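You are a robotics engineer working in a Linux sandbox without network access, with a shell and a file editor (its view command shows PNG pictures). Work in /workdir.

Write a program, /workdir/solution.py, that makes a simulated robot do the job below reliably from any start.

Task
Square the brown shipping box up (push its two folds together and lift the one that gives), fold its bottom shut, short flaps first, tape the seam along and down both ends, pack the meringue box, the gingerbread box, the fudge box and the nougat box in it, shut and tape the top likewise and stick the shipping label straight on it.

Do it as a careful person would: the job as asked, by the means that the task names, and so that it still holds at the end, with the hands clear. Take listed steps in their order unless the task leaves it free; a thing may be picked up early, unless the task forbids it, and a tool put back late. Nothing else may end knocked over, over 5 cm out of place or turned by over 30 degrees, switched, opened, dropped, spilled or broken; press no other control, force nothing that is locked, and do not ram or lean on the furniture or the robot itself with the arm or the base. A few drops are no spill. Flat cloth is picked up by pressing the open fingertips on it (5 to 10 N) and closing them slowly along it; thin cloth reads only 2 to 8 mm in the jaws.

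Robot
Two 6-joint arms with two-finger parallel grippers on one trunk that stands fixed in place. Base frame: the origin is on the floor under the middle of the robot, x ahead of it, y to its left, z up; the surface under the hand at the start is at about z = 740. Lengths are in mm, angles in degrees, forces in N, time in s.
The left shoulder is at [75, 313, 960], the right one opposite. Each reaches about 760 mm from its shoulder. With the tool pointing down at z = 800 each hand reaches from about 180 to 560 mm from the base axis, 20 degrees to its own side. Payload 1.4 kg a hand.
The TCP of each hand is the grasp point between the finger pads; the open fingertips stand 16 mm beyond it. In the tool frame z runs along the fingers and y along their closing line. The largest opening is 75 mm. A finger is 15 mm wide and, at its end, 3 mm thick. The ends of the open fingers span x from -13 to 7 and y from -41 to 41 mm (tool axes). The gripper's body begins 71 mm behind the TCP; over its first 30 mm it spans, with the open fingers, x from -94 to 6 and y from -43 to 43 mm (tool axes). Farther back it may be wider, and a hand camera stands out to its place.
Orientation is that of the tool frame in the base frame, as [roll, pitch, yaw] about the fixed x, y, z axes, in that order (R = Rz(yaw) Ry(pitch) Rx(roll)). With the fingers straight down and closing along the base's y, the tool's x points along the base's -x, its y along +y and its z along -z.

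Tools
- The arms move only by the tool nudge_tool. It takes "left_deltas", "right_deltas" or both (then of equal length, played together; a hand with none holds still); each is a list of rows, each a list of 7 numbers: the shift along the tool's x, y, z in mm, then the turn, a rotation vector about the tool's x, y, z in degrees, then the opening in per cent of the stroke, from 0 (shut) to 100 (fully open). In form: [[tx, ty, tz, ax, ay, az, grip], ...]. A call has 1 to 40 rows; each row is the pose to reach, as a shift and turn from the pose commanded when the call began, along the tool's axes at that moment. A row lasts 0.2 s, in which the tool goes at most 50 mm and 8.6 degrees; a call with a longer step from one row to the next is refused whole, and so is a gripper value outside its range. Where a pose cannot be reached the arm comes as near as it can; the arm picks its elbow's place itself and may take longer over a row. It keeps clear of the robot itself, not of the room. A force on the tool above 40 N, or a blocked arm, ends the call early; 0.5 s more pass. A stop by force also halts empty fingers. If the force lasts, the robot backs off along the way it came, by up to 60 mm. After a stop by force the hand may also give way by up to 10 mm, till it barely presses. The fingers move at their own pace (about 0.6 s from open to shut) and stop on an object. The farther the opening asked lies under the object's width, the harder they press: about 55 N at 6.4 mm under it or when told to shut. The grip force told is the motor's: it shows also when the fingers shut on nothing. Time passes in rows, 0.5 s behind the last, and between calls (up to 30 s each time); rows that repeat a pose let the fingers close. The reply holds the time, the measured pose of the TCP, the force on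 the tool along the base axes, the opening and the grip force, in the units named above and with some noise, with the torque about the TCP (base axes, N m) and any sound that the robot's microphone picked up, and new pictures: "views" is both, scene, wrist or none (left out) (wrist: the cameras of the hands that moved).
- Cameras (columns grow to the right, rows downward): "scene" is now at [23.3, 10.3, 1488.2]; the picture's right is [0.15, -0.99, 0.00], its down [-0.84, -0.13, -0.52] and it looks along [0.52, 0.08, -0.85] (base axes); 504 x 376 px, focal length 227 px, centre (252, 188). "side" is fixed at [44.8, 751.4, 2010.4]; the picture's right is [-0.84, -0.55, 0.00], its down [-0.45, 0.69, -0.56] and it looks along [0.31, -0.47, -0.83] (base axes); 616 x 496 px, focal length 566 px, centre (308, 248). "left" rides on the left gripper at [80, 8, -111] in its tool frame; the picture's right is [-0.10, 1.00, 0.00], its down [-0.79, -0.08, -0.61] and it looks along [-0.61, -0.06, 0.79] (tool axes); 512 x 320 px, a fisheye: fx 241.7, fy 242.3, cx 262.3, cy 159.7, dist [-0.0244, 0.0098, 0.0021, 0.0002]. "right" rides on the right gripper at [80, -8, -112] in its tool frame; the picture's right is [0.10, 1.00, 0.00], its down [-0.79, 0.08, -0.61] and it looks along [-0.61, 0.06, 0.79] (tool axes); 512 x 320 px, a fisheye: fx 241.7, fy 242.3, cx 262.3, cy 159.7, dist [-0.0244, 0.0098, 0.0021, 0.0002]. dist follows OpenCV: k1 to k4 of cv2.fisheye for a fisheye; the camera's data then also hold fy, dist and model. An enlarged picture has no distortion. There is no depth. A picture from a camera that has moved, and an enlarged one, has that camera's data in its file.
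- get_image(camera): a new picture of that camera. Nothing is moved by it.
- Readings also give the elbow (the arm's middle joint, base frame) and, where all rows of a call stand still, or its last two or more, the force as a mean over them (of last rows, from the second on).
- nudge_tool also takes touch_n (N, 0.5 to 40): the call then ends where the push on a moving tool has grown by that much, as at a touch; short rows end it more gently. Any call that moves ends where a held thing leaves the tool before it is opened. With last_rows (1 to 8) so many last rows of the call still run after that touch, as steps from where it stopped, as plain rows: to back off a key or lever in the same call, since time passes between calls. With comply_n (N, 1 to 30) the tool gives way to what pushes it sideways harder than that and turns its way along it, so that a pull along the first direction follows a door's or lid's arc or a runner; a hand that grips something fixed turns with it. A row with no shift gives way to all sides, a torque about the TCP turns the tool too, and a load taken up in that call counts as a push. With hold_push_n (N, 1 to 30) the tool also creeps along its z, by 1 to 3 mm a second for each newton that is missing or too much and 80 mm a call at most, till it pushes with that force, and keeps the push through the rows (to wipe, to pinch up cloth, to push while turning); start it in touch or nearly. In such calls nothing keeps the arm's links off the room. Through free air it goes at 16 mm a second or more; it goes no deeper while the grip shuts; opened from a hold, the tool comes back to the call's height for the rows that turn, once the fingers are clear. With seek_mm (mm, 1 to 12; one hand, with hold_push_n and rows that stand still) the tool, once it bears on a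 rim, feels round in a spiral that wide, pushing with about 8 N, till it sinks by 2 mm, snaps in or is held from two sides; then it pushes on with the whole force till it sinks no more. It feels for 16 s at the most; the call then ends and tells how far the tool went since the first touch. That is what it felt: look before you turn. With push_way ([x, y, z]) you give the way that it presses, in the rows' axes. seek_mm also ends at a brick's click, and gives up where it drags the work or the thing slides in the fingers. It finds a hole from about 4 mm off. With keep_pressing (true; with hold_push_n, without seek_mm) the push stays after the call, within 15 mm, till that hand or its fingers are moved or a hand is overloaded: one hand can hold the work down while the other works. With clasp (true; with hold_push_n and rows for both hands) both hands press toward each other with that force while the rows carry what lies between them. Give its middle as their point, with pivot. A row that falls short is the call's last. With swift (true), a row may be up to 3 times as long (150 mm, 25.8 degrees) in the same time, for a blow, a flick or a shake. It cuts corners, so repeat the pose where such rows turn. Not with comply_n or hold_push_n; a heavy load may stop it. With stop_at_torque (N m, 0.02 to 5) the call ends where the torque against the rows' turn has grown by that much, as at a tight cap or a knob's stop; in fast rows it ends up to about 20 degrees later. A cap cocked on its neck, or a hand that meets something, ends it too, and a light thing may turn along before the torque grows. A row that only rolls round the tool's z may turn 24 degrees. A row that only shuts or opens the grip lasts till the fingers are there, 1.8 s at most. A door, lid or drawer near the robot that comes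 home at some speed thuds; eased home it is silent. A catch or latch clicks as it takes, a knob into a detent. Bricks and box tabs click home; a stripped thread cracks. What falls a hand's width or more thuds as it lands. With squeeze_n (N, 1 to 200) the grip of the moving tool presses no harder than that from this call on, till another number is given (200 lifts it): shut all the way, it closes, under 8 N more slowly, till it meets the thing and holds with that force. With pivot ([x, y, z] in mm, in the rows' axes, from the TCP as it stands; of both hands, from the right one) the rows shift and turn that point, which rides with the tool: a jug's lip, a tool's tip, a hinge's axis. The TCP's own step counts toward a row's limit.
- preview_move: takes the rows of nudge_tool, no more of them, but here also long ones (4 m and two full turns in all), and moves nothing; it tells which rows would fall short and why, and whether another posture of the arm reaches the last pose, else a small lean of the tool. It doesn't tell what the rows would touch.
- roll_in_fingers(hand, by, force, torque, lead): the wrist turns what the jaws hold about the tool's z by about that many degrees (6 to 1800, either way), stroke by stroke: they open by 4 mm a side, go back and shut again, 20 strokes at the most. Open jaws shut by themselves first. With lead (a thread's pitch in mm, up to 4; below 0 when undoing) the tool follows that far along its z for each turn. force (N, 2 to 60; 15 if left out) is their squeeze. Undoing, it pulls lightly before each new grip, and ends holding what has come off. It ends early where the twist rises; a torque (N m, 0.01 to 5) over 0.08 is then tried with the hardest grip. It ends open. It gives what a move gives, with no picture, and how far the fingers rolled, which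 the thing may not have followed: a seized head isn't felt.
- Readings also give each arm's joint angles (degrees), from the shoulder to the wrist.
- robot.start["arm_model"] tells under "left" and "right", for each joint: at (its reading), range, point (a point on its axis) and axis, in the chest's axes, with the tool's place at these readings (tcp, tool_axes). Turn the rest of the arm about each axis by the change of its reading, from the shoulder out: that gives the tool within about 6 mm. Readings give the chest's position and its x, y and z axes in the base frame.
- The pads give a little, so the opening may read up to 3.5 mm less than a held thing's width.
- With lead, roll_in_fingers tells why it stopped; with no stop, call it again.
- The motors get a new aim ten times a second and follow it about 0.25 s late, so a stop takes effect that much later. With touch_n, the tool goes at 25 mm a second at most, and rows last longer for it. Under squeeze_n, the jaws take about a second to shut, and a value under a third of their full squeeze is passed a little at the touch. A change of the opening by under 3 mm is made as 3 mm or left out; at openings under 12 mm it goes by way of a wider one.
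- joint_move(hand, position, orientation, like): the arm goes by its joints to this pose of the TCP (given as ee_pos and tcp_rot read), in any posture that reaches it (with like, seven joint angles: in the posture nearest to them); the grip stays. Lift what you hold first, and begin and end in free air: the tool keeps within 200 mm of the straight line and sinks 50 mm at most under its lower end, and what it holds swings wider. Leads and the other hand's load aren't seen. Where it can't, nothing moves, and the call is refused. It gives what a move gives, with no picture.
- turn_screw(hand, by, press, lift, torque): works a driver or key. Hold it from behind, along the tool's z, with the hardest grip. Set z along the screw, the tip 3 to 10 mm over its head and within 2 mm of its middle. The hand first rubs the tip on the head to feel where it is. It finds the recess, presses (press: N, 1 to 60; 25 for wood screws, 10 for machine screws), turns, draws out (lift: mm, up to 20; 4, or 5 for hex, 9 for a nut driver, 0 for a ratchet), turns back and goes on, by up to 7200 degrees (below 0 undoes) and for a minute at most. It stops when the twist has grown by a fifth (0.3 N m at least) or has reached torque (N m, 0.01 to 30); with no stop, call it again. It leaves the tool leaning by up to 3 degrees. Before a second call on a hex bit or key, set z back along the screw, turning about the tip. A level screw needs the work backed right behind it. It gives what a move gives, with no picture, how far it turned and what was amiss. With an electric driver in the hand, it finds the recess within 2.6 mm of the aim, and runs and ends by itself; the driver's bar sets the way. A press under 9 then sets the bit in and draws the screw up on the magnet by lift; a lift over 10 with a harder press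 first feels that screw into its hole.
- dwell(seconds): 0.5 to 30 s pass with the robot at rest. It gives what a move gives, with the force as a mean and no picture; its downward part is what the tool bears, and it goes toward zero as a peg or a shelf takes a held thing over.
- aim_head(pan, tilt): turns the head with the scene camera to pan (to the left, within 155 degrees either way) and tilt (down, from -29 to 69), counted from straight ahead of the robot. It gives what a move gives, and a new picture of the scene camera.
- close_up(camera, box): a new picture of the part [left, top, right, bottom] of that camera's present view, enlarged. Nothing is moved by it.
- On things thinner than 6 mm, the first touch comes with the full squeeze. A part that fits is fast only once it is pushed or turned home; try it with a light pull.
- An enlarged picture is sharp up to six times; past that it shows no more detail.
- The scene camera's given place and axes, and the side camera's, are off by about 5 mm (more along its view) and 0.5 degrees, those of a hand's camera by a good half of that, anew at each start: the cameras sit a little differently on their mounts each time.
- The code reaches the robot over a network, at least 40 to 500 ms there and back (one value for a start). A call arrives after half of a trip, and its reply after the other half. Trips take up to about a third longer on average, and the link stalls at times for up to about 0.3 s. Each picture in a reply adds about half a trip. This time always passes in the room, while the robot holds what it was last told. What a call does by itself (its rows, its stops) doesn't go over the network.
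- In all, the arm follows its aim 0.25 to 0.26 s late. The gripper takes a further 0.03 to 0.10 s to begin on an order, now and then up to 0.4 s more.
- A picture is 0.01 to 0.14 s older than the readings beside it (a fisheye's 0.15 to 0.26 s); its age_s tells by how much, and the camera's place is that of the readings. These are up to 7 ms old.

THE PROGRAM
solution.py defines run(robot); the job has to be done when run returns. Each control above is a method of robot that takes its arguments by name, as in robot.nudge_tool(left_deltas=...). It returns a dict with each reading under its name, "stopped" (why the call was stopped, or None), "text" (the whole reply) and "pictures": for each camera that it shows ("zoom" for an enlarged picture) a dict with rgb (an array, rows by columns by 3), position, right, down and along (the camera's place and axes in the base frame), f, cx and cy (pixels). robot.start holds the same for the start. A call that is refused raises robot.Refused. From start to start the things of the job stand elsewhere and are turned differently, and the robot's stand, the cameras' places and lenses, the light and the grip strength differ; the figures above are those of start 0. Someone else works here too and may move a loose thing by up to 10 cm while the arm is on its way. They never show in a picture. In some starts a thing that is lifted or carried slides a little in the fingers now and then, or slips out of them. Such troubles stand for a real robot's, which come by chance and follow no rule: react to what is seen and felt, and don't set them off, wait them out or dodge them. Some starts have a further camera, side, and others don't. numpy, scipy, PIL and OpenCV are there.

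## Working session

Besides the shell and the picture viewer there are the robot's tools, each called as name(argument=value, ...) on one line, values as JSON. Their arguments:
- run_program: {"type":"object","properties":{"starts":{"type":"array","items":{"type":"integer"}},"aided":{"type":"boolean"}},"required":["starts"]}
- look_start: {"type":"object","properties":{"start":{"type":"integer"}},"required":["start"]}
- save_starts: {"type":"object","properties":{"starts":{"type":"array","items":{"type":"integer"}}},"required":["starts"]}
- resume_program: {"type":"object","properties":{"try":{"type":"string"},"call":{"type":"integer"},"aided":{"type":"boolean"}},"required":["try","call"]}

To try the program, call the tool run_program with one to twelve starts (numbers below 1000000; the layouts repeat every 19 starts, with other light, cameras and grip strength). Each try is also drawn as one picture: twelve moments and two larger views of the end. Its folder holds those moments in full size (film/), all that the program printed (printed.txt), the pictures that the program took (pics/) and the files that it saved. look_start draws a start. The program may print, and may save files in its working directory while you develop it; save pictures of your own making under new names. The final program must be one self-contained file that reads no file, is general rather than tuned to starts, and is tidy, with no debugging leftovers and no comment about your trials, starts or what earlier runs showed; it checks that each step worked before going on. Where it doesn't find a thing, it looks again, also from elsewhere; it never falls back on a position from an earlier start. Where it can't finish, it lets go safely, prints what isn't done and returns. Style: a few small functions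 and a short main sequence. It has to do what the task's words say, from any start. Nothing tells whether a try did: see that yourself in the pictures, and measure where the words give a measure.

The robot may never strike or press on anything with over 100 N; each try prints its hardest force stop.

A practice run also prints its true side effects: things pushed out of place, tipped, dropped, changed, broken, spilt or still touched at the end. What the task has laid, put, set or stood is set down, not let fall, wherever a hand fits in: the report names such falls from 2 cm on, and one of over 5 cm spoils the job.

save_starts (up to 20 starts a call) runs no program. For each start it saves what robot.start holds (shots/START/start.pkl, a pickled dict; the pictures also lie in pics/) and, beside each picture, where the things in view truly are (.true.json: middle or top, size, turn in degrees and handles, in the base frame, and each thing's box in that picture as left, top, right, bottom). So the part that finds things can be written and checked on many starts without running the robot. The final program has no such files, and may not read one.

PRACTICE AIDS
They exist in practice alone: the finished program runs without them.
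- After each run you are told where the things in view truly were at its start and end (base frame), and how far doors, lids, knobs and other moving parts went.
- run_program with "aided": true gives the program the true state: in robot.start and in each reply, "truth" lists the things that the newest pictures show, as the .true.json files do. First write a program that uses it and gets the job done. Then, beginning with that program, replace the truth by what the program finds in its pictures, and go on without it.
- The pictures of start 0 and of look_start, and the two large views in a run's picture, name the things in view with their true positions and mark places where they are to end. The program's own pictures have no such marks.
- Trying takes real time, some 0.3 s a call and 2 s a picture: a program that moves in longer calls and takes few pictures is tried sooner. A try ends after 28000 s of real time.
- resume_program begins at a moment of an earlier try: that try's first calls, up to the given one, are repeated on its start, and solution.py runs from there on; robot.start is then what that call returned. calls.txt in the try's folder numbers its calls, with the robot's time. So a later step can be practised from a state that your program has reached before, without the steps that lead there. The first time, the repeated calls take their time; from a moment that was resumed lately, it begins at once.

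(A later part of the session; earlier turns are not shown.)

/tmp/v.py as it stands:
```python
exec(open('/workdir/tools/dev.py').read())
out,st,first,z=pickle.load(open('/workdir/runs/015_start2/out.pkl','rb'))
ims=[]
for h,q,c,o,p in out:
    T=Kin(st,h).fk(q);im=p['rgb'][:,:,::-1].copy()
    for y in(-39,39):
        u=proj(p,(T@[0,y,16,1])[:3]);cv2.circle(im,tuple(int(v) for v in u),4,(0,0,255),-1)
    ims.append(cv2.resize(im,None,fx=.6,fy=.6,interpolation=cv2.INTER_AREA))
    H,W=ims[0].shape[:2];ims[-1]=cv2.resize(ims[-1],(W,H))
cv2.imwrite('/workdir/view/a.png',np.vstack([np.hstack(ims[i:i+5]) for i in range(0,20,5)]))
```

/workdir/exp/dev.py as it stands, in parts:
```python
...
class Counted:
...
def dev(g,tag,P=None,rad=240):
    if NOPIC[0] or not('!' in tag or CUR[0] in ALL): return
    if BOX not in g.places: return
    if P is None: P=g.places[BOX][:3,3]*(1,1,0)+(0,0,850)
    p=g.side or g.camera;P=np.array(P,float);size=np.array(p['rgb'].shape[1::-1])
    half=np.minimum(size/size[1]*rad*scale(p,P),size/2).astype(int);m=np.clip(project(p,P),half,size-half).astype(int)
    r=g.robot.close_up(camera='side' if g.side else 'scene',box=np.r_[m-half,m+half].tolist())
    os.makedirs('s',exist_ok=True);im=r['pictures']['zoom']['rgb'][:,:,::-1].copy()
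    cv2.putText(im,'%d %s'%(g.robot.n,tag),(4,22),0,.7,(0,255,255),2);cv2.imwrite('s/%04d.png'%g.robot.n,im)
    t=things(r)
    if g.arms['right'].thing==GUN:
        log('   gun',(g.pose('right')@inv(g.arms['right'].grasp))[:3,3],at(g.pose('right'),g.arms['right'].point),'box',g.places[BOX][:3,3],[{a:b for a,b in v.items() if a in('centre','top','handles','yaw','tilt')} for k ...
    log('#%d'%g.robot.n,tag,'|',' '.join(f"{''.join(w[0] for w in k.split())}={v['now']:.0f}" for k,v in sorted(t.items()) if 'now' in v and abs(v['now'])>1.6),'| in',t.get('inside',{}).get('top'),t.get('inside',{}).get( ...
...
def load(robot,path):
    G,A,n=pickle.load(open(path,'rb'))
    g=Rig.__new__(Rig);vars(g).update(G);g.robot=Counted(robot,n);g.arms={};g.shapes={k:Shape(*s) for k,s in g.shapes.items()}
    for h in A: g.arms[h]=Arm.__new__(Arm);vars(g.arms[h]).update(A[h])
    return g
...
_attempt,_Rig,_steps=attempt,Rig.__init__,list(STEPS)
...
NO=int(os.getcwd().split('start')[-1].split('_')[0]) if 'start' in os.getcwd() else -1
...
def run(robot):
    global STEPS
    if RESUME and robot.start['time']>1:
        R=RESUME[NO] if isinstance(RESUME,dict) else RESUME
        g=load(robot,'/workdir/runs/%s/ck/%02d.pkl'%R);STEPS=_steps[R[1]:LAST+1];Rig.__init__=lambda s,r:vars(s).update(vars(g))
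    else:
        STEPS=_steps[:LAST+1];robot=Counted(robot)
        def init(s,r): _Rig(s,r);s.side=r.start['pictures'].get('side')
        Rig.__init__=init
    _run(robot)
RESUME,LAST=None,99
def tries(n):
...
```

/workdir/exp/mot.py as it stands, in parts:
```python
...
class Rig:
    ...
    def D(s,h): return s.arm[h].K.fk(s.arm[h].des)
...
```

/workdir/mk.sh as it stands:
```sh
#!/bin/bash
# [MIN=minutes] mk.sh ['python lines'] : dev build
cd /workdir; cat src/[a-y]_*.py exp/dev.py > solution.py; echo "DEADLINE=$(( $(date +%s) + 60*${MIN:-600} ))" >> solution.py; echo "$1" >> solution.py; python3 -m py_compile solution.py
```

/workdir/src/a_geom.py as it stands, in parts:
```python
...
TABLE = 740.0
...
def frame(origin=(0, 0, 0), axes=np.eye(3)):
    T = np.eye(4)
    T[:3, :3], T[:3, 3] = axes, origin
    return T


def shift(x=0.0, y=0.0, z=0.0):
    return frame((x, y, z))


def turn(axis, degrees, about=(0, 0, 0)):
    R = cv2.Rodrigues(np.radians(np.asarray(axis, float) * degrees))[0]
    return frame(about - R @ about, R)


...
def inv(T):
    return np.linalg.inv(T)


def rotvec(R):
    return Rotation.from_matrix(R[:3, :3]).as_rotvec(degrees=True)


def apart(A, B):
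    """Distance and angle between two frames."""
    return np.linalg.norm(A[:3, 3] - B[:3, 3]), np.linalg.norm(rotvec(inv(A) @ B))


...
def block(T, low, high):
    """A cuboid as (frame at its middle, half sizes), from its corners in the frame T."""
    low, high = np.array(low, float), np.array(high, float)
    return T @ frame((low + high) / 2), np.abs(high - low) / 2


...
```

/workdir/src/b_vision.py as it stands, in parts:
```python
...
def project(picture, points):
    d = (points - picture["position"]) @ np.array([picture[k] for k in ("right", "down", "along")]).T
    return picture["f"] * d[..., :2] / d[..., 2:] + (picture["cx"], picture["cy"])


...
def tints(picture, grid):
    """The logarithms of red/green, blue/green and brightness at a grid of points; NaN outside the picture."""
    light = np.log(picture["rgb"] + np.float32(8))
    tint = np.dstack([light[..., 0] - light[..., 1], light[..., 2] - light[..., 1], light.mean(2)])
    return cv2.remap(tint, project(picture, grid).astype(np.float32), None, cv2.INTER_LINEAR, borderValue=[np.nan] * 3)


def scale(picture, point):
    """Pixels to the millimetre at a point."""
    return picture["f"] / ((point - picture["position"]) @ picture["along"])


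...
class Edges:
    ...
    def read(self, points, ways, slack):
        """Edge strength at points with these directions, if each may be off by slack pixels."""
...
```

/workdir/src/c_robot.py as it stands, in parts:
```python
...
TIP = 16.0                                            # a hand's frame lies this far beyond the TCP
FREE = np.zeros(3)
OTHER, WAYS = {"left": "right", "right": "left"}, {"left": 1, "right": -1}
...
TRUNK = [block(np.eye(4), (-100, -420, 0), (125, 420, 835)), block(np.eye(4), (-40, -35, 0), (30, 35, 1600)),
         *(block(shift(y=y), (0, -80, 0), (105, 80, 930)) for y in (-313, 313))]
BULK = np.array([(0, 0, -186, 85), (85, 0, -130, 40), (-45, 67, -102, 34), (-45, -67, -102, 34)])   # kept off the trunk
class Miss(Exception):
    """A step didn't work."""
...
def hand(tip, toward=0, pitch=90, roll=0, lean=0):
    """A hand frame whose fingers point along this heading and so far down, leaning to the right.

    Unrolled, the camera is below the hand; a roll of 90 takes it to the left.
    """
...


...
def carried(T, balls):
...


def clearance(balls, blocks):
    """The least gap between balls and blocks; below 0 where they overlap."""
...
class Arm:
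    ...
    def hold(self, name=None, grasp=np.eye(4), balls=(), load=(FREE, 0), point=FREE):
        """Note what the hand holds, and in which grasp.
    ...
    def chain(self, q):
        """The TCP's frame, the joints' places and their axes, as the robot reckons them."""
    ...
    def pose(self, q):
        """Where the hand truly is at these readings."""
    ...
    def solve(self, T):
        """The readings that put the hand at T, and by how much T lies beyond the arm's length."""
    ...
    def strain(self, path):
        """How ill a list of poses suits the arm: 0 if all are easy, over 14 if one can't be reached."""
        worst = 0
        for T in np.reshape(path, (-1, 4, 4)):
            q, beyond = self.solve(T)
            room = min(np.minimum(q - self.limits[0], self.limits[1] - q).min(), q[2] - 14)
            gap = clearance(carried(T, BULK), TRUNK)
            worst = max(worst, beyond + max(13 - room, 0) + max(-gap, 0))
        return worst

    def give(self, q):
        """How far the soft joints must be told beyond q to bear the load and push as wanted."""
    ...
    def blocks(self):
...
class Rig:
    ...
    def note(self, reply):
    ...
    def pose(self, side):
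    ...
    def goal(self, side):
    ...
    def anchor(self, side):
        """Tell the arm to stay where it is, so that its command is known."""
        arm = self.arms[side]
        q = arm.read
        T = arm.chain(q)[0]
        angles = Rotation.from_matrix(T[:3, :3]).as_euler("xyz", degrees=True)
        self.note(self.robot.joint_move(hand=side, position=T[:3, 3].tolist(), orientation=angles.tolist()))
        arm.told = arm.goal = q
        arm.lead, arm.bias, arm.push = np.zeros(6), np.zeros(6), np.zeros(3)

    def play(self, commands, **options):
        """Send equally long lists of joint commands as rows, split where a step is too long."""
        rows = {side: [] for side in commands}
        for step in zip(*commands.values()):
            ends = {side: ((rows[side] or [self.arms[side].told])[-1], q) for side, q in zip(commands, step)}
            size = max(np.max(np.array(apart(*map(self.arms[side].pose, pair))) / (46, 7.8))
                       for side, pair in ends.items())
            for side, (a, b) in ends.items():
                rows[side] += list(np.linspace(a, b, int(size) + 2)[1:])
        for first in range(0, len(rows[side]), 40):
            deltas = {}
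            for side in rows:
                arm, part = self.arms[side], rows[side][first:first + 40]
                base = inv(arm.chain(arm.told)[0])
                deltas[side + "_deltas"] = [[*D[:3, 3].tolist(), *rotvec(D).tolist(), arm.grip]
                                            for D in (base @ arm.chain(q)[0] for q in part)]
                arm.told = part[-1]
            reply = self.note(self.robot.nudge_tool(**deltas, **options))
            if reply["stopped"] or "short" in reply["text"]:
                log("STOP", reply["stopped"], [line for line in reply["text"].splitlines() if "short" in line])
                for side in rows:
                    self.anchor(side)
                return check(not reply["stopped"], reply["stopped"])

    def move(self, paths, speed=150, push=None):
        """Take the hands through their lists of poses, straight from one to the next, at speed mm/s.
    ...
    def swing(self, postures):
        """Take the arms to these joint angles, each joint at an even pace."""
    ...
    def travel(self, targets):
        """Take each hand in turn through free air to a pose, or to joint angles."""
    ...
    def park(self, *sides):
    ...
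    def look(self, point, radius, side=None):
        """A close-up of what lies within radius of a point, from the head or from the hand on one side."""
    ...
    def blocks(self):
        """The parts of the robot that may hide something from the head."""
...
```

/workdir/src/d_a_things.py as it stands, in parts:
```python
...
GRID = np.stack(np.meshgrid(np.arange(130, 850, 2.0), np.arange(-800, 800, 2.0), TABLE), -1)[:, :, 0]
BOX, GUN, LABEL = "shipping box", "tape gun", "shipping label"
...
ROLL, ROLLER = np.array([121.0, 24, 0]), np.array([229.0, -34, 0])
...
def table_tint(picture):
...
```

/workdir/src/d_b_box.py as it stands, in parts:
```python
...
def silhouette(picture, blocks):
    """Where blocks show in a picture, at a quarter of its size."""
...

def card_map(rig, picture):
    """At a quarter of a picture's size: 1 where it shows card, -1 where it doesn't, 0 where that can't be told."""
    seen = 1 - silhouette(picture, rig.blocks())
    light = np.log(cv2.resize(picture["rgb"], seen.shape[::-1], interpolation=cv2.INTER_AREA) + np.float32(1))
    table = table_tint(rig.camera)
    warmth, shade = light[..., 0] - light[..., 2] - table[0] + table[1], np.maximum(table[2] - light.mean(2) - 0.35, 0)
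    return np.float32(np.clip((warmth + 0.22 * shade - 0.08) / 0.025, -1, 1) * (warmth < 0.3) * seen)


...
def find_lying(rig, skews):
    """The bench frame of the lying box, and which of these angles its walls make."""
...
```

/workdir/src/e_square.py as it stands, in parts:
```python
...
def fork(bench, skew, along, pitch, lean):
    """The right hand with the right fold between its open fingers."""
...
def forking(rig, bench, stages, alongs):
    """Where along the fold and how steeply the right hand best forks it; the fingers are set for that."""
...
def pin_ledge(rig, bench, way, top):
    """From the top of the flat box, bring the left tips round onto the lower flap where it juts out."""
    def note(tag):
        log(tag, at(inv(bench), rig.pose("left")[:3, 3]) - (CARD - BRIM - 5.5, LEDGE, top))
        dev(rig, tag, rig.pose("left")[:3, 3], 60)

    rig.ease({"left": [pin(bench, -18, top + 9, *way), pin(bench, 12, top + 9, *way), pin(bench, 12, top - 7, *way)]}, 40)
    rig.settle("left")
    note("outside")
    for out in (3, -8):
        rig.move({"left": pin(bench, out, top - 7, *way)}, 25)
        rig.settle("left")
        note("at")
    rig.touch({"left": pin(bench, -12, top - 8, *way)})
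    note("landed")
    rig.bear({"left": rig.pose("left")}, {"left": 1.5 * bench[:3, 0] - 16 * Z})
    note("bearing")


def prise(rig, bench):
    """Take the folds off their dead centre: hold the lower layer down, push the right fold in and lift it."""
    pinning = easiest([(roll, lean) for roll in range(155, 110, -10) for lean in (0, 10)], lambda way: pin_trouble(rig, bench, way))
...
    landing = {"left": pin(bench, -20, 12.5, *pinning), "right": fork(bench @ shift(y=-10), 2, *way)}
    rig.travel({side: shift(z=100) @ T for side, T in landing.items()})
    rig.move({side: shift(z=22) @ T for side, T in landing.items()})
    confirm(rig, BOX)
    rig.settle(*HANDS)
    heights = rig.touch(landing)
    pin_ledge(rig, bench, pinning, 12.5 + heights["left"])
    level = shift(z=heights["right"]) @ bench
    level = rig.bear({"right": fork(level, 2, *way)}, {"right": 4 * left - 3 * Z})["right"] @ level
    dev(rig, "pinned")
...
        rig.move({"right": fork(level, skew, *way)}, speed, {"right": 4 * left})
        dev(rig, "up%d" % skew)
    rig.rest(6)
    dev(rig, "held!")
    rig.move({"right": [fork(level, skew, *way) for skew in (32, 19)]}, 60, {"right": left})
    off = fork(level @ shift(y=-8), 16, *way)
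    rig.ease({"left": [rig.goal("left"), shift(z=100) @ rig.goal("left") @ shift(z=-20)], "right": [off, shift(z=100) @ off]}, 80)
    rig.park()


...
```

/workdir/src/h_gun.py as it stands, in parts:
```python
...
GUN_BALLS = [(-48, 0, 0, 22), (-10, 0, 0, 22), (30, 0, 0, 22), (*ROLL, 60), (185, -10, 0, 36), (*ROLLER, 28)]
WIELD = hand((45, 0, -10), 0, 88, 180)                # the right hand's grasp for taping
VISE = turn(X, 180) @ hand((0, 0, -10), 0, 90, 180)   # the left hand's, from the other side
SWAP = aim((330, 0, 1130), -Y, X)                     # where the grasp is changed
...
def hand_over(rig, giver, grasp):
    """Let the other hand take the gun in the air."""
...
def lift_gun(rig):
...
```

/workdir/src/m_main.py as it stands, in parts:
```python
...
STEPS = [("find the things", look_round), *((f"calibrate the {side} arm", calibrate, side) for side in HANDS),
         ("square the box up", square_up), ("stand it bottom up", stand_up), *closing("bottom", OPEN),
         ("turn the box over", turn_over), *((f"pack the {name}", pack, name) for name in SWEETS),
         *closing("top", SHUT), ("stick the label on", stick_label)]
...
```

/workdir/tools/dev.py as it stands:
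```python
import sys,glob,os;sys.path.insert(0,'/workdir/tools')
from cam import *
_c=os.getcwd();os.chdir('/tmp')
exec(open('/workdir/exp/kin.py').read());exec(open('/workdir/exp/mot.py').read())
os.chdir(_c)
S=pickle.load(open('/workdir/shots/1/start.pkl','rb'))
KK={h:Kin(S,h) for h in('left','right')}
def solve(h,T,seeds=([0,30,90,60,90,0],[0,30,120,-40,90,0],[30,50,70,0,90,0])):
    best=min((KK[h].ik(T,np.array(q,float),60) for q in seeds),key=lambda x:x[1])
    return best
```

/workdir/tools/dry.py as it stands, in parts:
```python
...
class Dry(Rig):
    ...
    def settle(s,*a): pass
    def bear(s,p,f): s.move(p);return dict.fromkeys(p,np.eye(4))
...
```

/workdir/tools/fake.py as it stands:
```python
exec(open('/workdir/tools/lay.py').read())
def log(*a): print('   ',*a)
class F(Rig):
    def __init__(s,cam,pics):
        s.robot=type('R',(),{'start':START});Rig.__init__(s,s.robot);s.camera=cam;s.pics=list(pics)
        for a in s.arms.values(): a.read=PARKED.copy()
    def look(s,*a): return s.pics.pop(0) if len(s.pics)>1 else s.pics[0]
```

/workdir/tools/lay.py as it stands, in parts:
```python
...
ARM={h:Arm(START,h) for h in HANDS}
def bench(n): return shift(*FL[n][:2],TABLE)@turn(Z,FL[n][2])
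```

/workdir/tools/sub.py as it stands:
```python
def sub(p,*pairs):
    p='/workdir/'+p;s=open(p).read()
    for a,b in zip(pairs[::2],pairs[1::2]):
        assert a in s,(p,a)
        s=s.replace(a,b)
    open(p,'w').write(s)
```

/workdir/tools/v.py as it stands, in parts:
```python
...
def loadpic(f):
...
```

```bash
cd /workdir && sed -n '455,480p' runs/096_start17/calls.txt | cut -c1-260; python3 - <<'EOF'
exec(open('/workdir/tools/lay.py').read())
for n in (17,10,14,15):
  for h,G in (('left',VISE),('right',WIELD),('right',hand((38,0,-10),0,72))):
    a=ARM[h];a.error=np.load(f'cache/{n}_{h}.npy');a.hold(GUN,G,GUN_BALLS,((100,8,0),5.3),ROLLER)
    q=a.solve(SWAP@G)[0];print(n,h,q,a.give(q),a.solve(SWAP@G@shift(z=-65))[0])
print(ARM['left'].limits)
EOF
ls runs/096_start17
```

```text
455 939.1 s nudge_tool
456 941.4 s nudge_tool
457 942.6 s nudge_tool
458 943.9 s nudge_tool
459 945.3 s nudge_tool
460 947.2 s nudge_tool
461 949.0 s nudge_tool
462 951.8 s nudge_tool
463 953.7 s nudge_tool
464 955.7 s nudge_tool
465 956.8 s joint_move
466 957.1 s close_up
467 958.4 s joint_move
468 959.6 s joint_move
469 964.1 s nudge_tool
470 973.4 s nudge_tool
471 975.6 s nudge_tool
472 977.5 s nudge_tool
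473 980.2 s nudge_tool
474 989.1 s nudge_tool
475 998.2 s nudge_tool
476 1000.6 s nudge_tool
477 1001.7 s joint_move
478 1002.0 s close_up
479 1003.3 s joint_move
480 1007.8 s nudge_tool
17 left [ 31.6 -19.7 139.8 -34.2  33.1 -89.9] [ 0.  -1.7 -2.  -7.3 -0.  -3.6] [ 16.9 -26.9 143.9 -31.   18.4 -89.9]
17 right [ 26.8  -6.3 130.6 -34.1  29.5 -88.9] [ 0.  -1.7 -1.8 -6.2  0.  -2.5] [ 14.7 -12.1 135.3 -33.   17.4 -88.9]
17 right [ 23.5  -1.  125.7 -34.5  42.2  91.1] [ 0.  -1.7 -1.7 -5.4 -0.  -0.5] [ 13.6  -9.7 133.5 -33.5  32.2  91.1]
10 left [ 29.3 -16.5 139.1 -34.4  28.4 -92. ] [ 0.  -1.7 -2.  -7.2 -0.  -3.6] [ 15.1 -23.1 143.3 -32.   14.3 -92. ]
10 right [ 25.   -6.  130.9 -34.   25.9 -88.5] [ 0.  -1.7 -1.8 -6.1  0.  -2.5] [ 12.8 -11.6 135.5 -33.   13.7 -88.4]
10 right [ 21.7  -0.7 126.  -34.4  38.6  91.5] [ 0.  -1.7 -1.7 -5.4 -0.  -0.5] [ 11.7  -9.2 133.6 -33.5  28.6  91.5]
14 left [ 29.9 -13.8 137.6 -32.3  32.3 -87.6] [ 0.  -1.7 -2.  -7.2 -0.  -3.6] [ 16.4 -20.3 142.  -30.2  18.8 -87.6]
14 right [ 24.6  -6.7 131.4 -34.4  24.7 -90.5] [ 0.  -1.7 -1.8 -6.1  0.  -2.5] [ 12.5 -12.1 135.9 -33.4  12.6 -90.5]
14 right [ 21.4  -1.3 126.4 -34.7  37.6  89.4] [ 0.  -1.7 -1.7 -5.3 -0.  -0.5] [ 11.4  -9.7 134.  -33.9  27.5  89.4]
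15 left [ 30.8 -15.1 138.5 -34.1  31.7 -87.3] [ 0.  -1.7 -2.  -7.2 -0.  -3.6] [ 17.1 -22.1 143.  -31.7  18.  -87.4]
15 right [ 25.2  -5.5 129.7 -31.6  28.5 -91.3] [ 0.  -1.7 -1.8 -6.1  0.  -2.5] [ 13.3 -10.8 134.2 -30.8  16.6 -91.3]
15 right [ 22.1  -0.2 124.7 -31.9  41.4  88.6] [ 0.  -1.7 -1.7 -5.3 -0.  -0.5] [ 12.2  -8.5 132.3 -31.2  31.5  88.6]
[[-147.  -87.    3.  -87.    3. -117.]
 [ 172.  117.  174.   87.  177.  117.]]
calls.txt
ck
film
film.png
log.txt
pics
printed.txt
s
solution.py
```

```bash
cd /workdir && grep -l "blocked" runs/*/log.txt runs/*/printed.txt 2>/dev/null | head -30; grep -h -B3 -A2 "blocked" runs/0[0-8]*/log.txt runs/09[0-5]*/log.txt 2>/dev/null | cut -c1-250 | head -70
```

```text
runs/044_start1/log.txt
runs/066_start1/log.txt
runs/069_start1/log.txt
runs/072_start1/log.txt
runs/078_start1/log.txt
runs/092_start2/log.txt
runs/094_start7/log.txt
runs/096_start17/log.txt
runs/092_start2/printed.txt
runs/094_start7/printed.txt
runs/096_start17/printed.txt
UNREACH right 11 [ 7.7 78.9 13.7 97.4 44.4  7.9]
UNREACH right 12 [ 7.2 79.  13.7 99.9 44.5  7.2]
UNREACH right 14 [  6.8  79.1  13.7 102.3  44.7   6.6]
STOP stopped in row 7 (right hand): the arm was blocked; the commanded pose is now the measured one []
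free | bw=100 ltf=2 lw=80 rw=80 | in None None | box [439.0, 36.0, 742.0] 0 | tips [ 468.8  194.2 1004.9] [ 457.7 -154.1  998.9]
end | lw=80 | in None None | box [439.0, 36.0, 742.0] 0 | tips [256.1 472.7 998.6] [ 249.7 -496.6 1002.4]
--
[  3.6   5.4 -10.1] [-1.3 -7.6 -3. ] [ 2.  17.6 -0. ] [ 21.3  43.9 -23.4]
f70 | bbf=61 btf=10 bw=92 fbf=4 lbf=87 lw=88 rbf=89 rw=88 | in [499.0, 59.0, 915.0] -28.0 | box [461.0, -13.0, 871.0] 90 | tips [430.3 118.  946.4] [439.3 -16.1 973.2]
[  3.6   5.2 -10.2] [-2.2 -8.8 -3. ] [ 3.3 20.9 -0. ] [ 23.8  49.  -34.7]
STOP stopped in row 4 (right hand): the arm was blocked; the commanded pose is now the measured one []
[ 4.   5.6 -9.9] [0. 0. 0.] [ 3.9 22.1 -0. ] [ 0.2  1.2 -1. ]
f90 | bbf=61 btf=9 bw=92 fbf=4 lbf=87 lw=88 rbf=89 rw=88 | in [502.0, 63.0, 916.0] -28.0 | box [464.0, -10.0, 872.0] 90 | tips [433.4 127.6 947.9] [443.  -17.  978.7]
--
STOP stopped in row 2 (right hand): the arm was blocked (hand on something outside); the commanded pose is now the measured one []
hold | bw=90 fbf=24 ftf=-5 lbf=83 lw=90 rbf=83 rw=90 | in [533.0, 29.0, 914.0] -70.0 | box [455.0, 1.0, 871.0] 91 | tips [252.6 471.9 998.7] [480.6  13.5 994.6]
pinch | bw=90 fbf=74 ftf=6 lbf=89 lw=90 rbf=89 rw=90 | in [510.0, 21.0, 916.0] -70.0 | box [434.0, -7.0, 871.0] 90 | tips [517.  109.1 976.5] [474.1  11.  937. ]
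--
      {'centre': [354.0, 117.0, 1071.0], 'yaw': -35.0, 'tilt': 90, 'foot_top_z': [919.0, 1223.0], 'handles': [[289.0, 162.0, 1124.0]]} Fr [-0.4, -0.6, -1.1] 21.8
STOP None ['right hand out of reach, approached as far as the arm can: row 1 (row 1: the arm would meet the other arm; short by 6.0 mm and 1.0 degrees)']
(156.0, -60, 60, 0, 0) [101.4   0.7   4.9] trim [-0.  -5.  -0.2] L [  9.9 -76.7  -4.3] []
STOP stopped in row 4 (right hand): the arm was blocked; the commanded pose is now the measured one []
STOP None ['right hand out of reach, approached as far as the arm can: row 2 (row 2: the arm would meet the other arm; short by 22.0 mm and 4.0 degrees)']
(156.0, 40, 60, 0, 0) [147.6  55.2 -27.2] trim [ 0.5 -5.1  3.1] L [  8.9 -76.6   1.2] []
--
box 90 [474.    6.6 792.5] 67.2 0.5
box 86 [470.3   8.  792.5] 67.1 0.4
box 94 [477.9   4.7 792.5] 67.6 0.42
STOP stopped in row 2 (left hand): the arm was blocked (hand on something outside); the commanded pose is now the measured one []
pinch | bbf=90 btf=1 bw=90 fbf=90 ftf=1 lbf=90 rbf=90 rtf=2 rw=90 | in None None | box [459.0, -69.0, 792.0] 90 | tips [375.3 -43.6 920.8] [ 253.8 -499.5 1005.7]
moved | bbf=90 btf=1 bw=90 fbf=90 rbf=90 rtf=2 rw=90 | in [444.0, 26.0, 758.0] 105.0 | box [360.0, 4.0, 792.0] 83 | tips [312.   69.3 915.3] [ 253.5 -499.3 1005.2]
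--
--- 61 45 0 15
#24 start! | bw=178 lw=2 rw=2 | in [312.0, 129.0, 824.0] -83.0 | tips [258.6 476.6 999.8] [432.8  20.5 752.8] | F [4 2 2] [ 3  2 11]
#27 go 45 0 moved [57.4  2.1 -1.9] F [-1.5 -0.7 -9.6]! | bw=178 lw=2 rw=2 | in [312.0, 128.0, 825.0] -83.0 | tips [ 258.6  476.6 1000.3] [490.2  22.7 750.9] | F [3 3 2] [-4 -4 12]
STOP stopped in row 9 (right hand): the arm was blocked (hand on something outside); the commanded pose is now the measured one []
MISS exp stopped in row 9 (right hand): the arm was blocked (hand on something outside); the commanded pose is now the measured one
GAVE UP
== None withdraw call 29 t=42 16:05
--
easiest 2  29.9
room [430.   65.5] 0.0 38 30
easiest 8 [-35, 66] 12.7
STOP stopped in row 22 (right hand): the arm was blocked; the commanded pose is now the measured one []
MISS square_up stopped in row 22 (right hand): the arm was blocked; the commanded pose is now the measured one
#78 miss! | bw=178 lw=2 rw=2 | in [545.0, 185.0, 824.0] -97.0 | tips [547.  170.9 835.1] [521.2  44.4 821. ] | F [ 0  0 -1] [5 3 1]
UNREACH 1 right 3 [34.3 74.6 19.8 68.4 96.9 39.1]
--
easiest 0  30.0
room [430.   55.7] 0.0 35 30
easiest 8 [-35, 66] 12.6
STOP stopped in row 22 (right hand): the arm was blocked; the commanded pose is now the measured one []
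MISS square_up stopped in row 22 (right hand): the arm was blocked; the commanded pose is now the measured one
GAVE UP
== None withdraw call 91 t=180 16:55
--
UNREACH 1 right 4 [34.1 74.7 15.3 68.1 96.9 39.3]
UNREACH 2 right 4 [34.1 74.8 15.2 68.3 96.9 39.3]
UNREACH 3 right 4 [34.1 74.8 15.1 68.5 96.9 39.3]
STOP stopped in row 18 (right hand): the arm was blocked; the commanded pose is now the measured one []
MISS withdraw stopped in row 18 (right hand): the arm was blocked; the commanded pose is now the measured one
#102 miss! |  | in [545.0, 185.0, 824.0] -97.0 | tips [258.6 481.4 999.2] [ 252.3 -493.9  987.4] | F [0 1 0] [-4  4 -4]
UNREACH 20 right 0 [-42.1   5.   73.6  94.1  89.9   0.2]
```

```bash
cd /workdir && cat > /tmp/ed.py <<'EOF'
exec(open('tools/sub.py').read())
sub('src/c_robot.py',
'''        """Tell the arm to stay where it is, so that its command is known."""
        arm = self.arms[side]
        q = arm.read
        T = arm.chain(q)[0]
        angles = Rotation.from_matrix(T[:3, :3]).as_euler("xyz", degrees=True)
        self.note(self.robot.joint_move(hand=side, position=T[:3, 3].tolist(), orientation=angles.tolist()))
        arm.told = arm.goal = q
        arm.lead, arm.bias, arm.push = np.zeros(6), np.zeros(6), np.zeros(3)
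''','''        """Tell the arm to stay where it is, so that its command is known; from the trunk it must first move off."""
        arm = self.arms[side]
        arm.lead, arm.bias, arm.push = np.zeros(6), np.zeros(6), FREE
        for _ in range(6):
            arm.told = arm.goal = arm.read
            T = arm.chain(arm.told)[0]
            angles = Rotation.from_matrix(T[:3, :3]).as_euler("xyz", degrees=True)
            try:
                return self.note(self.robot.joint_move(hand=side, position=T[:3, 3].tolist(), orientation=angles.tolist()))
            except self.robot.Refused:
                log("anchor refused")
                off = [*((8, 0, 8) @ T[:3, :3]).tolist(), 0, 0, 0, arm.grip]
                self.note(self.robot.nudge_tool(**{side + "_deltas": [off]}))
        raise Miss(f"the {side} arm is stuck")
''',
'gap = clearance(carried(T, BULK), TRUNK)','gap = clearance(carried(self.chain(q)[0] @ shift(z=TIP), BULK), TRUNK) if beyond < 4 else 0',
'''if "short" in line])
''','''if "short" in line], [(self.arms[h].goal, self.arms[h].told - self.arms[h].read, reply[h + "_force"]) for h in rows])
''')
sub('src/d_b_box.py',
'''def card_map(rig, picture):''','''def floor(picture):
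    """A block that covers what shows in front of the table's edge."""
    like = (np.abs(tints(picture, GRID[100:-100:5, :110]) - table_tint(picture)) < (0.06, 0.06, 0.25)).all(2).mean(0)
    return block(np.eye(4), (100, -900, TABLE - 1), (GRID[0, np.argmax(like > 0.3), 0] + 6, 900, TABLE))


def card_map(rig, picture):''',
'seen = 1 - silhouette(picture, rig.blocks())','seen = 1 - silhouette(picture, rig.blocks() + [floor(rig.camera)])')
EOF
python3 /tmp/ed.py; cat > /tmp/a.py <<'EOF'
exec(open('/workdir/tools/fake.py').read())
for n in range(19):
    s=pickle.load(open(f'shots/{n}/start.pkl','rb'));p=s['pictures']['scene'];b=floor(p);print(n,b[0][0,3]+b[1][0],table_tint(p)*100,end=' | ')
for d in sorted(glob.glob('runs/09[46]*')+glob.glob('runs/085*')):
    f=glob.glob(d+'/pics/00[1-9]_scene.png')
    if f: b=floor(loadpic(f[0]));print(d,b[0][0,3]+b[1][0])
d='runs/096_start8/pics/'
cam=loadpic(d+'004_scene.png')
g=F(cam,[loadpic(d+'%03d_zoom.png'%n) for n in (5,6,7)]);find_lying(g,(3,))
EOF
python3 /tmp/a.py
```

```text
0 298.0 [ 13.  -17.1 516.8] | 1 190.0 [ 15.1 -20.7 480.5] | 2 200.0 [ 13.2 -22.9 501.2] | 3 208.0 [ 10.8 -20.2 492.3] | 4 202.0 [ 11.5 -17.  506.4] | 5 198.0 [  9.9 -17.9 493.5] | 6 212.0 [ 13.  -18.2 496.8] | 7 196.0 [ 11.8 -19.  493.6] | 8 300.0 [ 27.3 -29.7 480.8] | 9 198.0 [  9.7 -15.1 500.5] | 10 200.0 [ 12.  -19.8 502.4] | 11 196.0 [ 15.7 -19.4 519.1] | 12 204.0 [ 19.4 -24.1 479.2] | 13 198.0 [ 15.3 -23.  497.1] | 14 194.0 [  8.6 -17.  505.9] | 15 200.0 [ 16.8 -24.6 489.2] | 16 204.0 [ 18.8 -24.2 499.4] | 17 198.0 [ 12.  -15.1 499.4] | 18 198.0 [ 16.4 -25.1 486.8] | runs/085_start114 208.0
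runs/085_start115 306.0
runs/085_start116 196.0
runs/085_start117 192.0
runs/085_start118 212.0
runs/085_start119 208.0
runs/085_start120 208.0
runs/085_start121 268.0
runs/085_start122 196.0
runs/085_start123 260.0
runs/094_start14 202.0
runs/094_start15 202.0
runs/094_start17 198.0
runs/094_start7 196.0
runs/096_start0 296.0
runs/096_start10 196.0
runs/096_start17 198.0
runs/096_start6 206.0
runs/096_start7 196.0
runs/096_start8 302.0
    search 3 [ 419.4 -154.1  740. ] 13.1 0.43 0.91 3:1.43
    search 3 [ 420.6 -153.7  740. ] 12.8 0.53 0.86 3:1.53
    search 3 [ 419.6 -153.9  740. ] 13.1 0.48 0.9 3:1.48
```

```bash
cd /workdir && cat > /tmp/ed.py <<'EOF'
exec(open('tools/sub.py').read())
sub('src/e_square.py',
'''    level = rig.bear({"right": fork(level, 2, *way)}, {"right": 4 * left - 3 * Z})["right"] @ level
    dev(rig, "pinned")
    for skew, speed in ((7, 15), (15, 30), (25, 50), (34, 50), (42, 50)):
        rig.move({"right": fork(level, skew, *way)}, speed, {"right": 4 * left})
        dev(rig, "up%d" % skew)
''','''    dev(rig, "apart", "right")
    for down in (-0.5, 3):
        level = rig.bear({"right": fork(level, 2, *way)}, {"right": inward - down * Z})["right"] @ level
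        dev(rig, "wedged", "right")
    for skew, speed in ((7, 15), (15, 30), (25, 50), (34, 50), (42, 50)):
        rig.move({"right": fork(level, skew, *way)}, speed, {"right": inward})
        dev(rig, "up%d" % skew, "right")
''',
'way, left = forking(rig, bench, [(-10, 2), (0, 42)], (-25, 0, 25)), bench[:3, 1]','way, inward = forking(rig, bench, [(-10, 2), (0, 42)], (-30, 0, 25)), bench[:3, :3] @ (-1.5, 6, 0)',
'60, {"right": left})','60, {"right": inward / 4})',
'1.5 * bench[:3, 0] - 16 * Z','2 * bench[:3, 0] - 19 * Z',
'''        dev(rig, tag, rig.pose("left")[:3, 3], 60)
''','')
sub('exp/dev.py',
'''    if P is None: P=g.places[BOX][:3,3]*(1,1,0)+(0,0,850)
    p=g.side or g.camera;P=np.array(P,float);size=np.array(p['rgb'].shape[1::-1])
    half=np.minimum(size/size[1]*rad*scale(p,P),size/2).astype(int);m=np.clip(project(p,P),half,size-half).astype(int)
    r=g.robot.close_up(camera='side' if g.side else 'scene',box=np.r_[m-half,m+half].tolist())
    os.makedirs('s',exist_ok=True);im=r['pictures']['zoom']['rgb'][:,:,::-1].copy()
''','''    if P is None: P=g.places[BOX][:3,3]*(1,1,0)+(0,0,850)
    if isinstance(P,str): r={};im=g.look(g.pose(P)[:3,3],45 if rad==240 else rad,P)['rgb'][:,:,::-1].copy()
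    else:
        p=g.side or g.camera;P=np.array(P,float);size=np.array(p['rgb'].shape[1::-1])
        half=np.minimum(size/size[1]*rad*scale(p,P),size/2).astype(int);m=np.clip(project(p,P),half,size-half).astype(int)
        r=g.robot.close_up(camera='side' if g.side else 'scene',box=np.r_[m-half,m+half].tolist());im=r['pictures']['zoom']['rgb'][:,:,::-1].copy()
    os.makedirs('s',exist_ok=True)
''',
'''        STEPS=_steps[:LAST+1];robot=Counted(robot)
''','''        STEPS=_steps[:LAST+1];robot=Counted(robot)
        if NO in EXP: STEPS=_steps[:EXP[NO][0]]+[('exp',*EXP[NO][1:])]
''',
'RESUME,LAST=None,99','RESUME,LAST,EXP=None,99,{}')
EOF
python3 /tmp/ed.py; cat > exp/x1.py <<'EOF'
def trunk(g,side,seed,secs):
    arm=g.arms[side];rnd=np.random.default_rng(seed);out=[];t0=_time.time();w=WAYS[side]
    g.swing({side:np.array([-5.,0,100,55,90,0])});g.anchor(side);base=inv(arm.chain(arm.told)[0])
    def gap(T): return clearance(carried(T,BULK),TRUNK)
    while _time.time()-t0<secs:
        T=hand((rnd.uniform(150,380),w*rnd.uniform(-80,500),rnd.uniform(740,900)),rnd.uniform(-110,110),rnd.uniform(20,90),rnd.choice([0,0,90,-90,rnd.uniform(-180,180)]),rnd.uniform(-15,15))
        d=np.array([-1.,0,0]) if rnd.random()<.7 else np.array([0,0,-1.])
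        if not 25<gap(T)<45 or gap(frame(50*d)@T)>3: continue
        Ts=[frame(3*i*d)@T for i in range(30)]
        qs=[arm.solve(Ts[i]) for i in (0,20)]
        if any(b>0 or np.minimum(q-arm.limits[0],arm.limits[1]-q).min()<6 for q,b in qs): continue
        rows=[arm.chain(q)[0] for q in np.linspace(arm.told,qs[0][0],9)[1:-1]]+[P@shift(z=-TIP) for P in Ts]
        try: r=g.robot.preview_move(**{side+'_deltas':[[*D[:3,3].tolist(),*rotvec(D).tolist(),100 if len(out)%2 else 0] for D in (base@P for P in rows)]})
        except g.robot.Refused as e: log('ref',e);continue
        out.append((side,T,d,qs[0][0],{k:v for k,v in r.items() if k!='pictures'}))
    pickle.dump(out,open('trunk.pkl','wb'));log(len(out),out[0][-1])
def vise(g):
    left=g.arms['left']
    def rep(tag):
        T,R=left.chain(left.told)[0],left.chain(left.read)[0]
        log(tag,'q',left.goal,'lag',left.told-left.read,np.round(apart(T,R),1),g.last['left_force'],g.last['left_wrist_torque'])
    lift_gun(g);g.travel({'right':SWAP@g.arms['right'].grasp});hand_over(g,'right',shift(-12)@VISE);g.park('right')
    for x,beta,tau in ((330,35,0),(450,0,0),(400,20,20),(400,20,-20),(330,0,25),(330,0,0),(300,0,0),(330,-15,0)):
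        S=shift(x,0,1130)@turn(X,beta)@turn(Y,tau)@frame(FREE,SWAP[:3,:3])
        try:
            log('---',x,beta,tau);g.travel({'left':S@left.grasp});rep('travel');g.settle('left');rep('settle')
            for dz in (10,-10): g.move({'left':shift(z=dz)@g.goal('left')},30);rep('dz')
        except Miss as e: log('MISS',e)
    g.park('left')
EXP={20:(1,trunk,'left',1,240),39:(1,trunk,'right',2,240),17:(3,vise),10:(3,vise)}
EOF
MIN=12 ./mk.sh "$(cat exp/x1.py)
LAST=3;ALL={'square_up'};TRIES=2"
```

```text
(no output)
```

run_program(starts=[20,39,17,10,0,7,6,8,2,4,14,15])

```text
start 20: the program ran to its end; ended at 172 s after 392 calls; force stops 0; side effects: none; picture: runs/097_start20/film.png
truly, at the start (base frame, mm): brown shipping box middle [478.0, 180.0, 742.0], turned -90.0 degrees; meringue box middle [409.0, 337.0, 761.0], turned -169.0 degrees; brown shipping box inside top [433.0, 180.0, 823.0], turned -90.0 degrees; gingerbread box middle [401.0, 509.0, 757.0], turned -46.0 degrees; fudge box middle [491.0, -370.0, 755.0], turned 93.0 degrees; nougat box middle [379.0, -408.0, 754.0], turned 131.0 degrees; shipping label middle [583.0, 400.0, 815.0], turned -90.0 degrees; short toadstool stem middle [448.0, -570.0, 777.0], turned -90.0 degrees; tall toadstool stem middle [498.0, -620.0, 788.0], turned -90.0 degrees; chocolate fir middle [548.0, -570.0, 795.0], turned -90.0 degrees; red tape gun middle [487.0, -203.0, 769.0], turned -2.0 degrees; short toadstool stem middle [448.0, -670.0, 777.0], turned -90.0 degrees; chocolate fir middle [548.0, -620.0, 795.0], turned -90.0 degrees; cake pillar middle [598.0, -570.0, 801.0], turned -90.0 degrees; drying block middle [523.0, -645.0, 754.0], turned -90.0 degrees; chocolate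 fir middle [548.0, -670.0, 795.0], turned -90.0 degrees
truly, at the end (base frame, mm): brown shipping box middle [478.0, 180.0, 742.0], turned -90.0 degrees; meringue box middle [409.0, 337.0, 761.0], turned -169.0 degrees; brown shipping box inside top [433.0, 180.0, 823.0], turned -90.0 degrees; gingerbread box middle [401.0, 509.0, 757.0], turned -46.0 degrees; fudge box middle [491.0, -370.0, 755.0], turned 93.0 degrees; nougat box middle [379.0, -408.0, 754.0], turned 131.0 degrees; shipping label middle [583.0, 400.0, 815.0], turned -90.0 degrees; brown shipping box left bottom flap middle [391.0, 210.0, 748.0], turned to 0.0 degrees (shut 90.0, open 0.0); brown shipping box left wall middle [478.0, 210.0, 748.0], turned to 2.0 degrees (shut 90.0, open 0.0); brown shipping box front bottom flap middle [387.0, 180.0, 742.0], turned to 0.0 degrees (shut 90.0, open 0.0); short toadstool stem middle [448.0, -570.0, 777.0], turned -90.0 degrees; label feeder middle [609.0, 400.0, 777.0], turned -90.0 degrees; brown shipping box left top flap middle [565.0, 210.0, 748.0], turned to 0.0 degrees (shut 90.0, open 0.0); brown shipping box front top flap middle [569.0, 180.0, 742.0], turned to 0.0 degrees (shut 90.0, open 0.0); short toadstool stem middle [448.0, -670.0, 777.0], turned -90.0 degrees; tall toadstool stem middle [498.0, -620.0, 788.0], turned -90.0 degrees
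truly, parts that move: brown shipping box left bottom flap turns from 90 (shut) to 0 (open) degrees: 0 at the start, 0 to 0 on the way, 0 at the end; brown shipping box left wall turns from 90 (shut) to 0 (open) degrees: 2 at the start, 2 to 2 on the way, 2 at the end; brown shipping box front bottom flap turns from 90 (shut) to 0 (open) degrees: 0 at the start, 0 to 0 on the way, 0 at the end; brown shipping box left top flap turns from 90 (shut) to 0 (open) degrees: 0 at the start, 0 to 0 on the way, 0 at the end; brown shipping box front top flap turns from 90 (shut) to 0 (open) degrees: 0 at the start, 0 to 0 on the way, 0 at the end

start 39: the program ran to its end; ended at 60 s after 572 calls; force stops 0; side effects: none; picture: runs/097_start39/film.png
truly, at the start (base frame, mm): brown shipping box middle [478.0, 180.0, 742.0], turned -90.0 degrees; meringue box middle [409.0, 337.0, 761.0], turned -169.0 degrees; brown shipping box inside top [433.0, 180.0, 823.0], turned -90.0 degrees; gingerbread box middle [401.0, 509.0, 757.0], turned -46.0 degrees; fudge box middle [491.0, -370.0, 755.0], turned 93.0 degrees; nougat box middle [379.0, -408.0, 754.0], turned 130.0 degrees; shipping label middle [583.0, 400.0, 815.0], turned -90.0 degrees; short toadstool stem middle [448.0, -570.0, 777.0], turned -90.0 degrees; brown shipping box left bottom flap middle [391.0, 210.0, 748.0], turned to 0.0 degrees (shut 90.0, open 0.0); brown shipping box front bottom flap middle [387.0, 180.0, 742.0], turned to 0.0 degrees (shut 90.0, open 0.0); brown shipping box left wall middle [478.0, 210.0, 748.0], turned to 2.0 degrees (shut 90.0, open 0.0); tall toadstool stem middle [498.0, -620.0, 788.0], turned -90.0 degrees; chocolate fir middle [548.0,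 -570.0, 795.0], turned -90.0 degrees; red tape gun middle [486.0, -204.0, 769.0], turned -2.0 degrees; short toadstool stem middle [448.0, -670.0, 777.0], turned -90.0 degrees; chocolate fir middle [548.0, -620.0, 795.0], turned -90.0 degrees
truly, at the end (base frame, mm): brown shipping box middle [478.0, 180.0, 742.0], turned -90.0 degrees; meringue box middle [409.0, 337.0, 761.0], turned -169.0 degrees; brown shipping box inside top [433.0, 180.0, 823.0], turned -90.0 degrees; gingerbread box middle [401.0, 509.0, 757.0], turned -46.0 degrees; fudge box middle [491.0, -370.0, 755.0], turned 93.0 degrees; nougat box middle [379.0, -408.0, 754.0], turned 130.0 degrees; shipping label middle [583.0, 400.0, 815.0], turned -90.0 degrees; red tape gun middle [486.0, -204.0, 769.0], turned -2.0 degrees; short toadstool stem middle [448.0, -570.0, 777.0], turned -90.0 degrees; chocolate fir middle [548.0, -570.0, 795.0], turned -90.0 degrees; tall toadstool stem middle [498.0, -620.0, 788.0], turned -90.0 degrees; cake pillar middle [598.0, -570.0, 801.0], turned -90.0 degrees; chocolate fir middle [548.0, -620.0, 795.0], turned -90.0 degrees; brown shipping box left bottom flap middle [391.0, 210.0, 748.0], turned to 0.0 degrees (shut 90.0, open 0.0); cake pillar middle [598.0, -620.0, 801.0], turned -90.0 degrees; short toadstool stem middle [448.0, -670.0, 777.0], turned -90.0 degrees
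truly, parts that move: brown shipping box left bottom flap turns from 90 (shut) to 0 (open) degrees: 0 at the start, 0 to 0 on the way, 0 at the end; brown shipping box front bottom flap turns from 90 (shut) to 0 (open) degrees: 0 at the start, 0 to 0 on the way, 0 at the end; brown shipping box left wall turns from 90 (shut) to 0 (open) degrees: 2 at the start, 2 to 2 on the way, 2 at the end

start 17: the program ran to its end; ended at 125 s after 87 calls; force stops 2, the hardest at 40 N; side effects: order gun is still touched; picture: runs/097_start17/film.png
truly, at the start (base frame, mm): brown shipping box middle [447.0, 18.0, 742.0], turned -74.0 degrees; meringue box middle [383.0, 218.0, 761.0], turned 115.0 degrees; brown shipping box inside top [404.0, 6.0, 823.0], turned -74.0 degrees; gingerbread box middle [445.0, 365.0, 757.0], turned -175.0 degrees; fudge box middle [447.0, -463.0, 755.0], turned -12.0 degrees; nougat box middle [394.0, -558.0, 754.0], turned -71.0 degrees; shipping label middle [609.0, 227.0, 815.0], turned -103.0 degrees; brown shipping box back bottom flap middle [403.0, -160.0, 751.0], turned to 0.0 degrees (shut 90.0, open 0.0); brown shipping box right bottom flap middle [415.0, -188.0, 745.0], turned to -0.0 degrees (shut 90.0, open 0.0); brown shipping box front bottom flap middle [359.0, -7.0, 742.0], turned to 0.0 degrees (shut 90.0, open 0.0); brown shipping box left bottom flap middle [355.0, 23.0, 748.0], turned to 0.0 degrees (shut 90.0, open 0.0); brown shipping box back wall middle [491.0, -135.0, 751.0], turned to 178.0 degrees (shut 90.0, open 0.0); brown shipping box right wall middle [500.0, -164.0, 745.0], turned to 2.0 degrees (shut 90.0, open 0.0); brown shipping box left wall middle [439.0, 47.0,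 748.0], turned to 2.0 degrees (shut 90.0, open 0.0); brown shipping box back top flap middle [579.0, -110.0, 751.0], turned to 0.0 degrees (shut 90.0, open 0.0); brown shipping box right top flap middle [584.0, -140.0, 745.0], turned to -0.0 degrees (shut 90.0, open 0.0)
truly, at the end (base frame, mm): brown shipping box middle [447.0, 18.0, 742.0], turned -74.0 degrees; meringue box middle [383.0, 218.0, 761.0], turned 115.0 degrees; brown shipping box inside top [404.0, 6.0, 823.0], turned -74.0 degrees; gingerbread box middle [445.0, 365.0, 757.0], turned -175.0 degrees; fudge box middle [447.0, -463.0, 755.0], turned -12.0 degrees; nougat box middle [394.0, -558.0, 754.0], turned -71.0 degrees; shipping label middle [609.0, 227.0, 815.0], turned -103.0 degrees; red tape gun middle [408.0, 6.0, 1255.0], turned 1.0 degrees
truly, parts that move: brown shipping box back bottom flap turns from 90 (shut) to 0 (open) degrees: 0 at the start, 0 to 0 on the way, 0 at the end; brown shipping box right bottom flap turns from 90 (shut) to 0 (open) degrees: -0 at the start, -0 to -0 on the way, -0 at the end; brown shipping box front bottom flap turns from 90 (shut) to 0 (open) degrees: 0 at the start, 0 to 0 on the way, 0 at the end; brown shipping box left bottom flap turns from 90 (shut) to 0 (open) degrees: 0 at the start, 0 to 0 on the way, 0 at the end; brown shipping box back wall turns from 90 (shut) to 0 (open) degrees: 178 at the start, 178 to 178 on the way, 178 at the end; brown shipping box right wall turns from 90 (shut) to 0 (open) degrees: 2 at the start, 2 to 2 on the way, 2 at the end; brown shipping box left wall turns from 90 (shut) to 0 (open) degrees: 2 at the start, 2 to 2 on the way, 2 at the end; brown shipping box back top flap turns from 90 (shut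) to 0 (open) degrees: 0 at the start, 0 to 0 on the way, 0 at the end
Stopped, because stopped in row 13 (left hand): the force on the tool passed its limit at 40 N (the readings are from after the stop); the commanded pose is now the measured one. Not done: exp

start 10: the program ran to its end; ended at 147 s after 105 calls; force stops 0; side effects: order gun is still touched; picture: runs/097_start10/film.png
truly, at the start (base frame, mm): brown shipping box middle [259.0, 146.0, 742.0], turned -82.0 degrees; meringue box middle [219.0, 356.0, 761.0], turned -93.0 degrees; brown shipping box inside top [215.0, 139.0, 823.0], turned -82.0 degrees; gingerbread box middle [304.0, 461.0, 757.0], turned 7.0 degrees; fudge box middle [320.0, -429.0, 755.0], turned 58.0 degrees; nougat box middle [214.0, -408.0, 754.0], turned -58.0 degrees; shipping label middle [483.0, 347.0, 815.0], turned -99.0 degrees; brown shipping box left top flap middle [341.0, 189.0, 748.0], turned to 0.0 degrees (shut 90.0, open 0.0); brown shipping box left wall middle [254.0, 176.0, 748.0], turned to 2.0 degrees (shut 90.0, open 0.0); brown shipping box front top flap middle [349.0, 159.0, 742.0], turned to 0.0 degrees (shut 90.0, open 0.0); red tape gun middle [432.0, -269.0, 769.0], turned -4.0 degrees; brown shipping box left bottom flap middle [168.0, 163.0, 748.0], turned to 0.0 degrees (shut 90.0, open 0.0); brown shipping box front bottom flap middle [169.0, 132.0, 742.0], turned to 0.0 degrees (shut 90.0, open 0.0); label feeder middle [508.0, 343.0, 777.0], turned -99.0 degrees; short toadstool stem middle [298.0, -620.0, 777.0], turned -90.0 degrees; chocolate fir middle [398.0, -620.0, 795.0], turned -90.0 degrees
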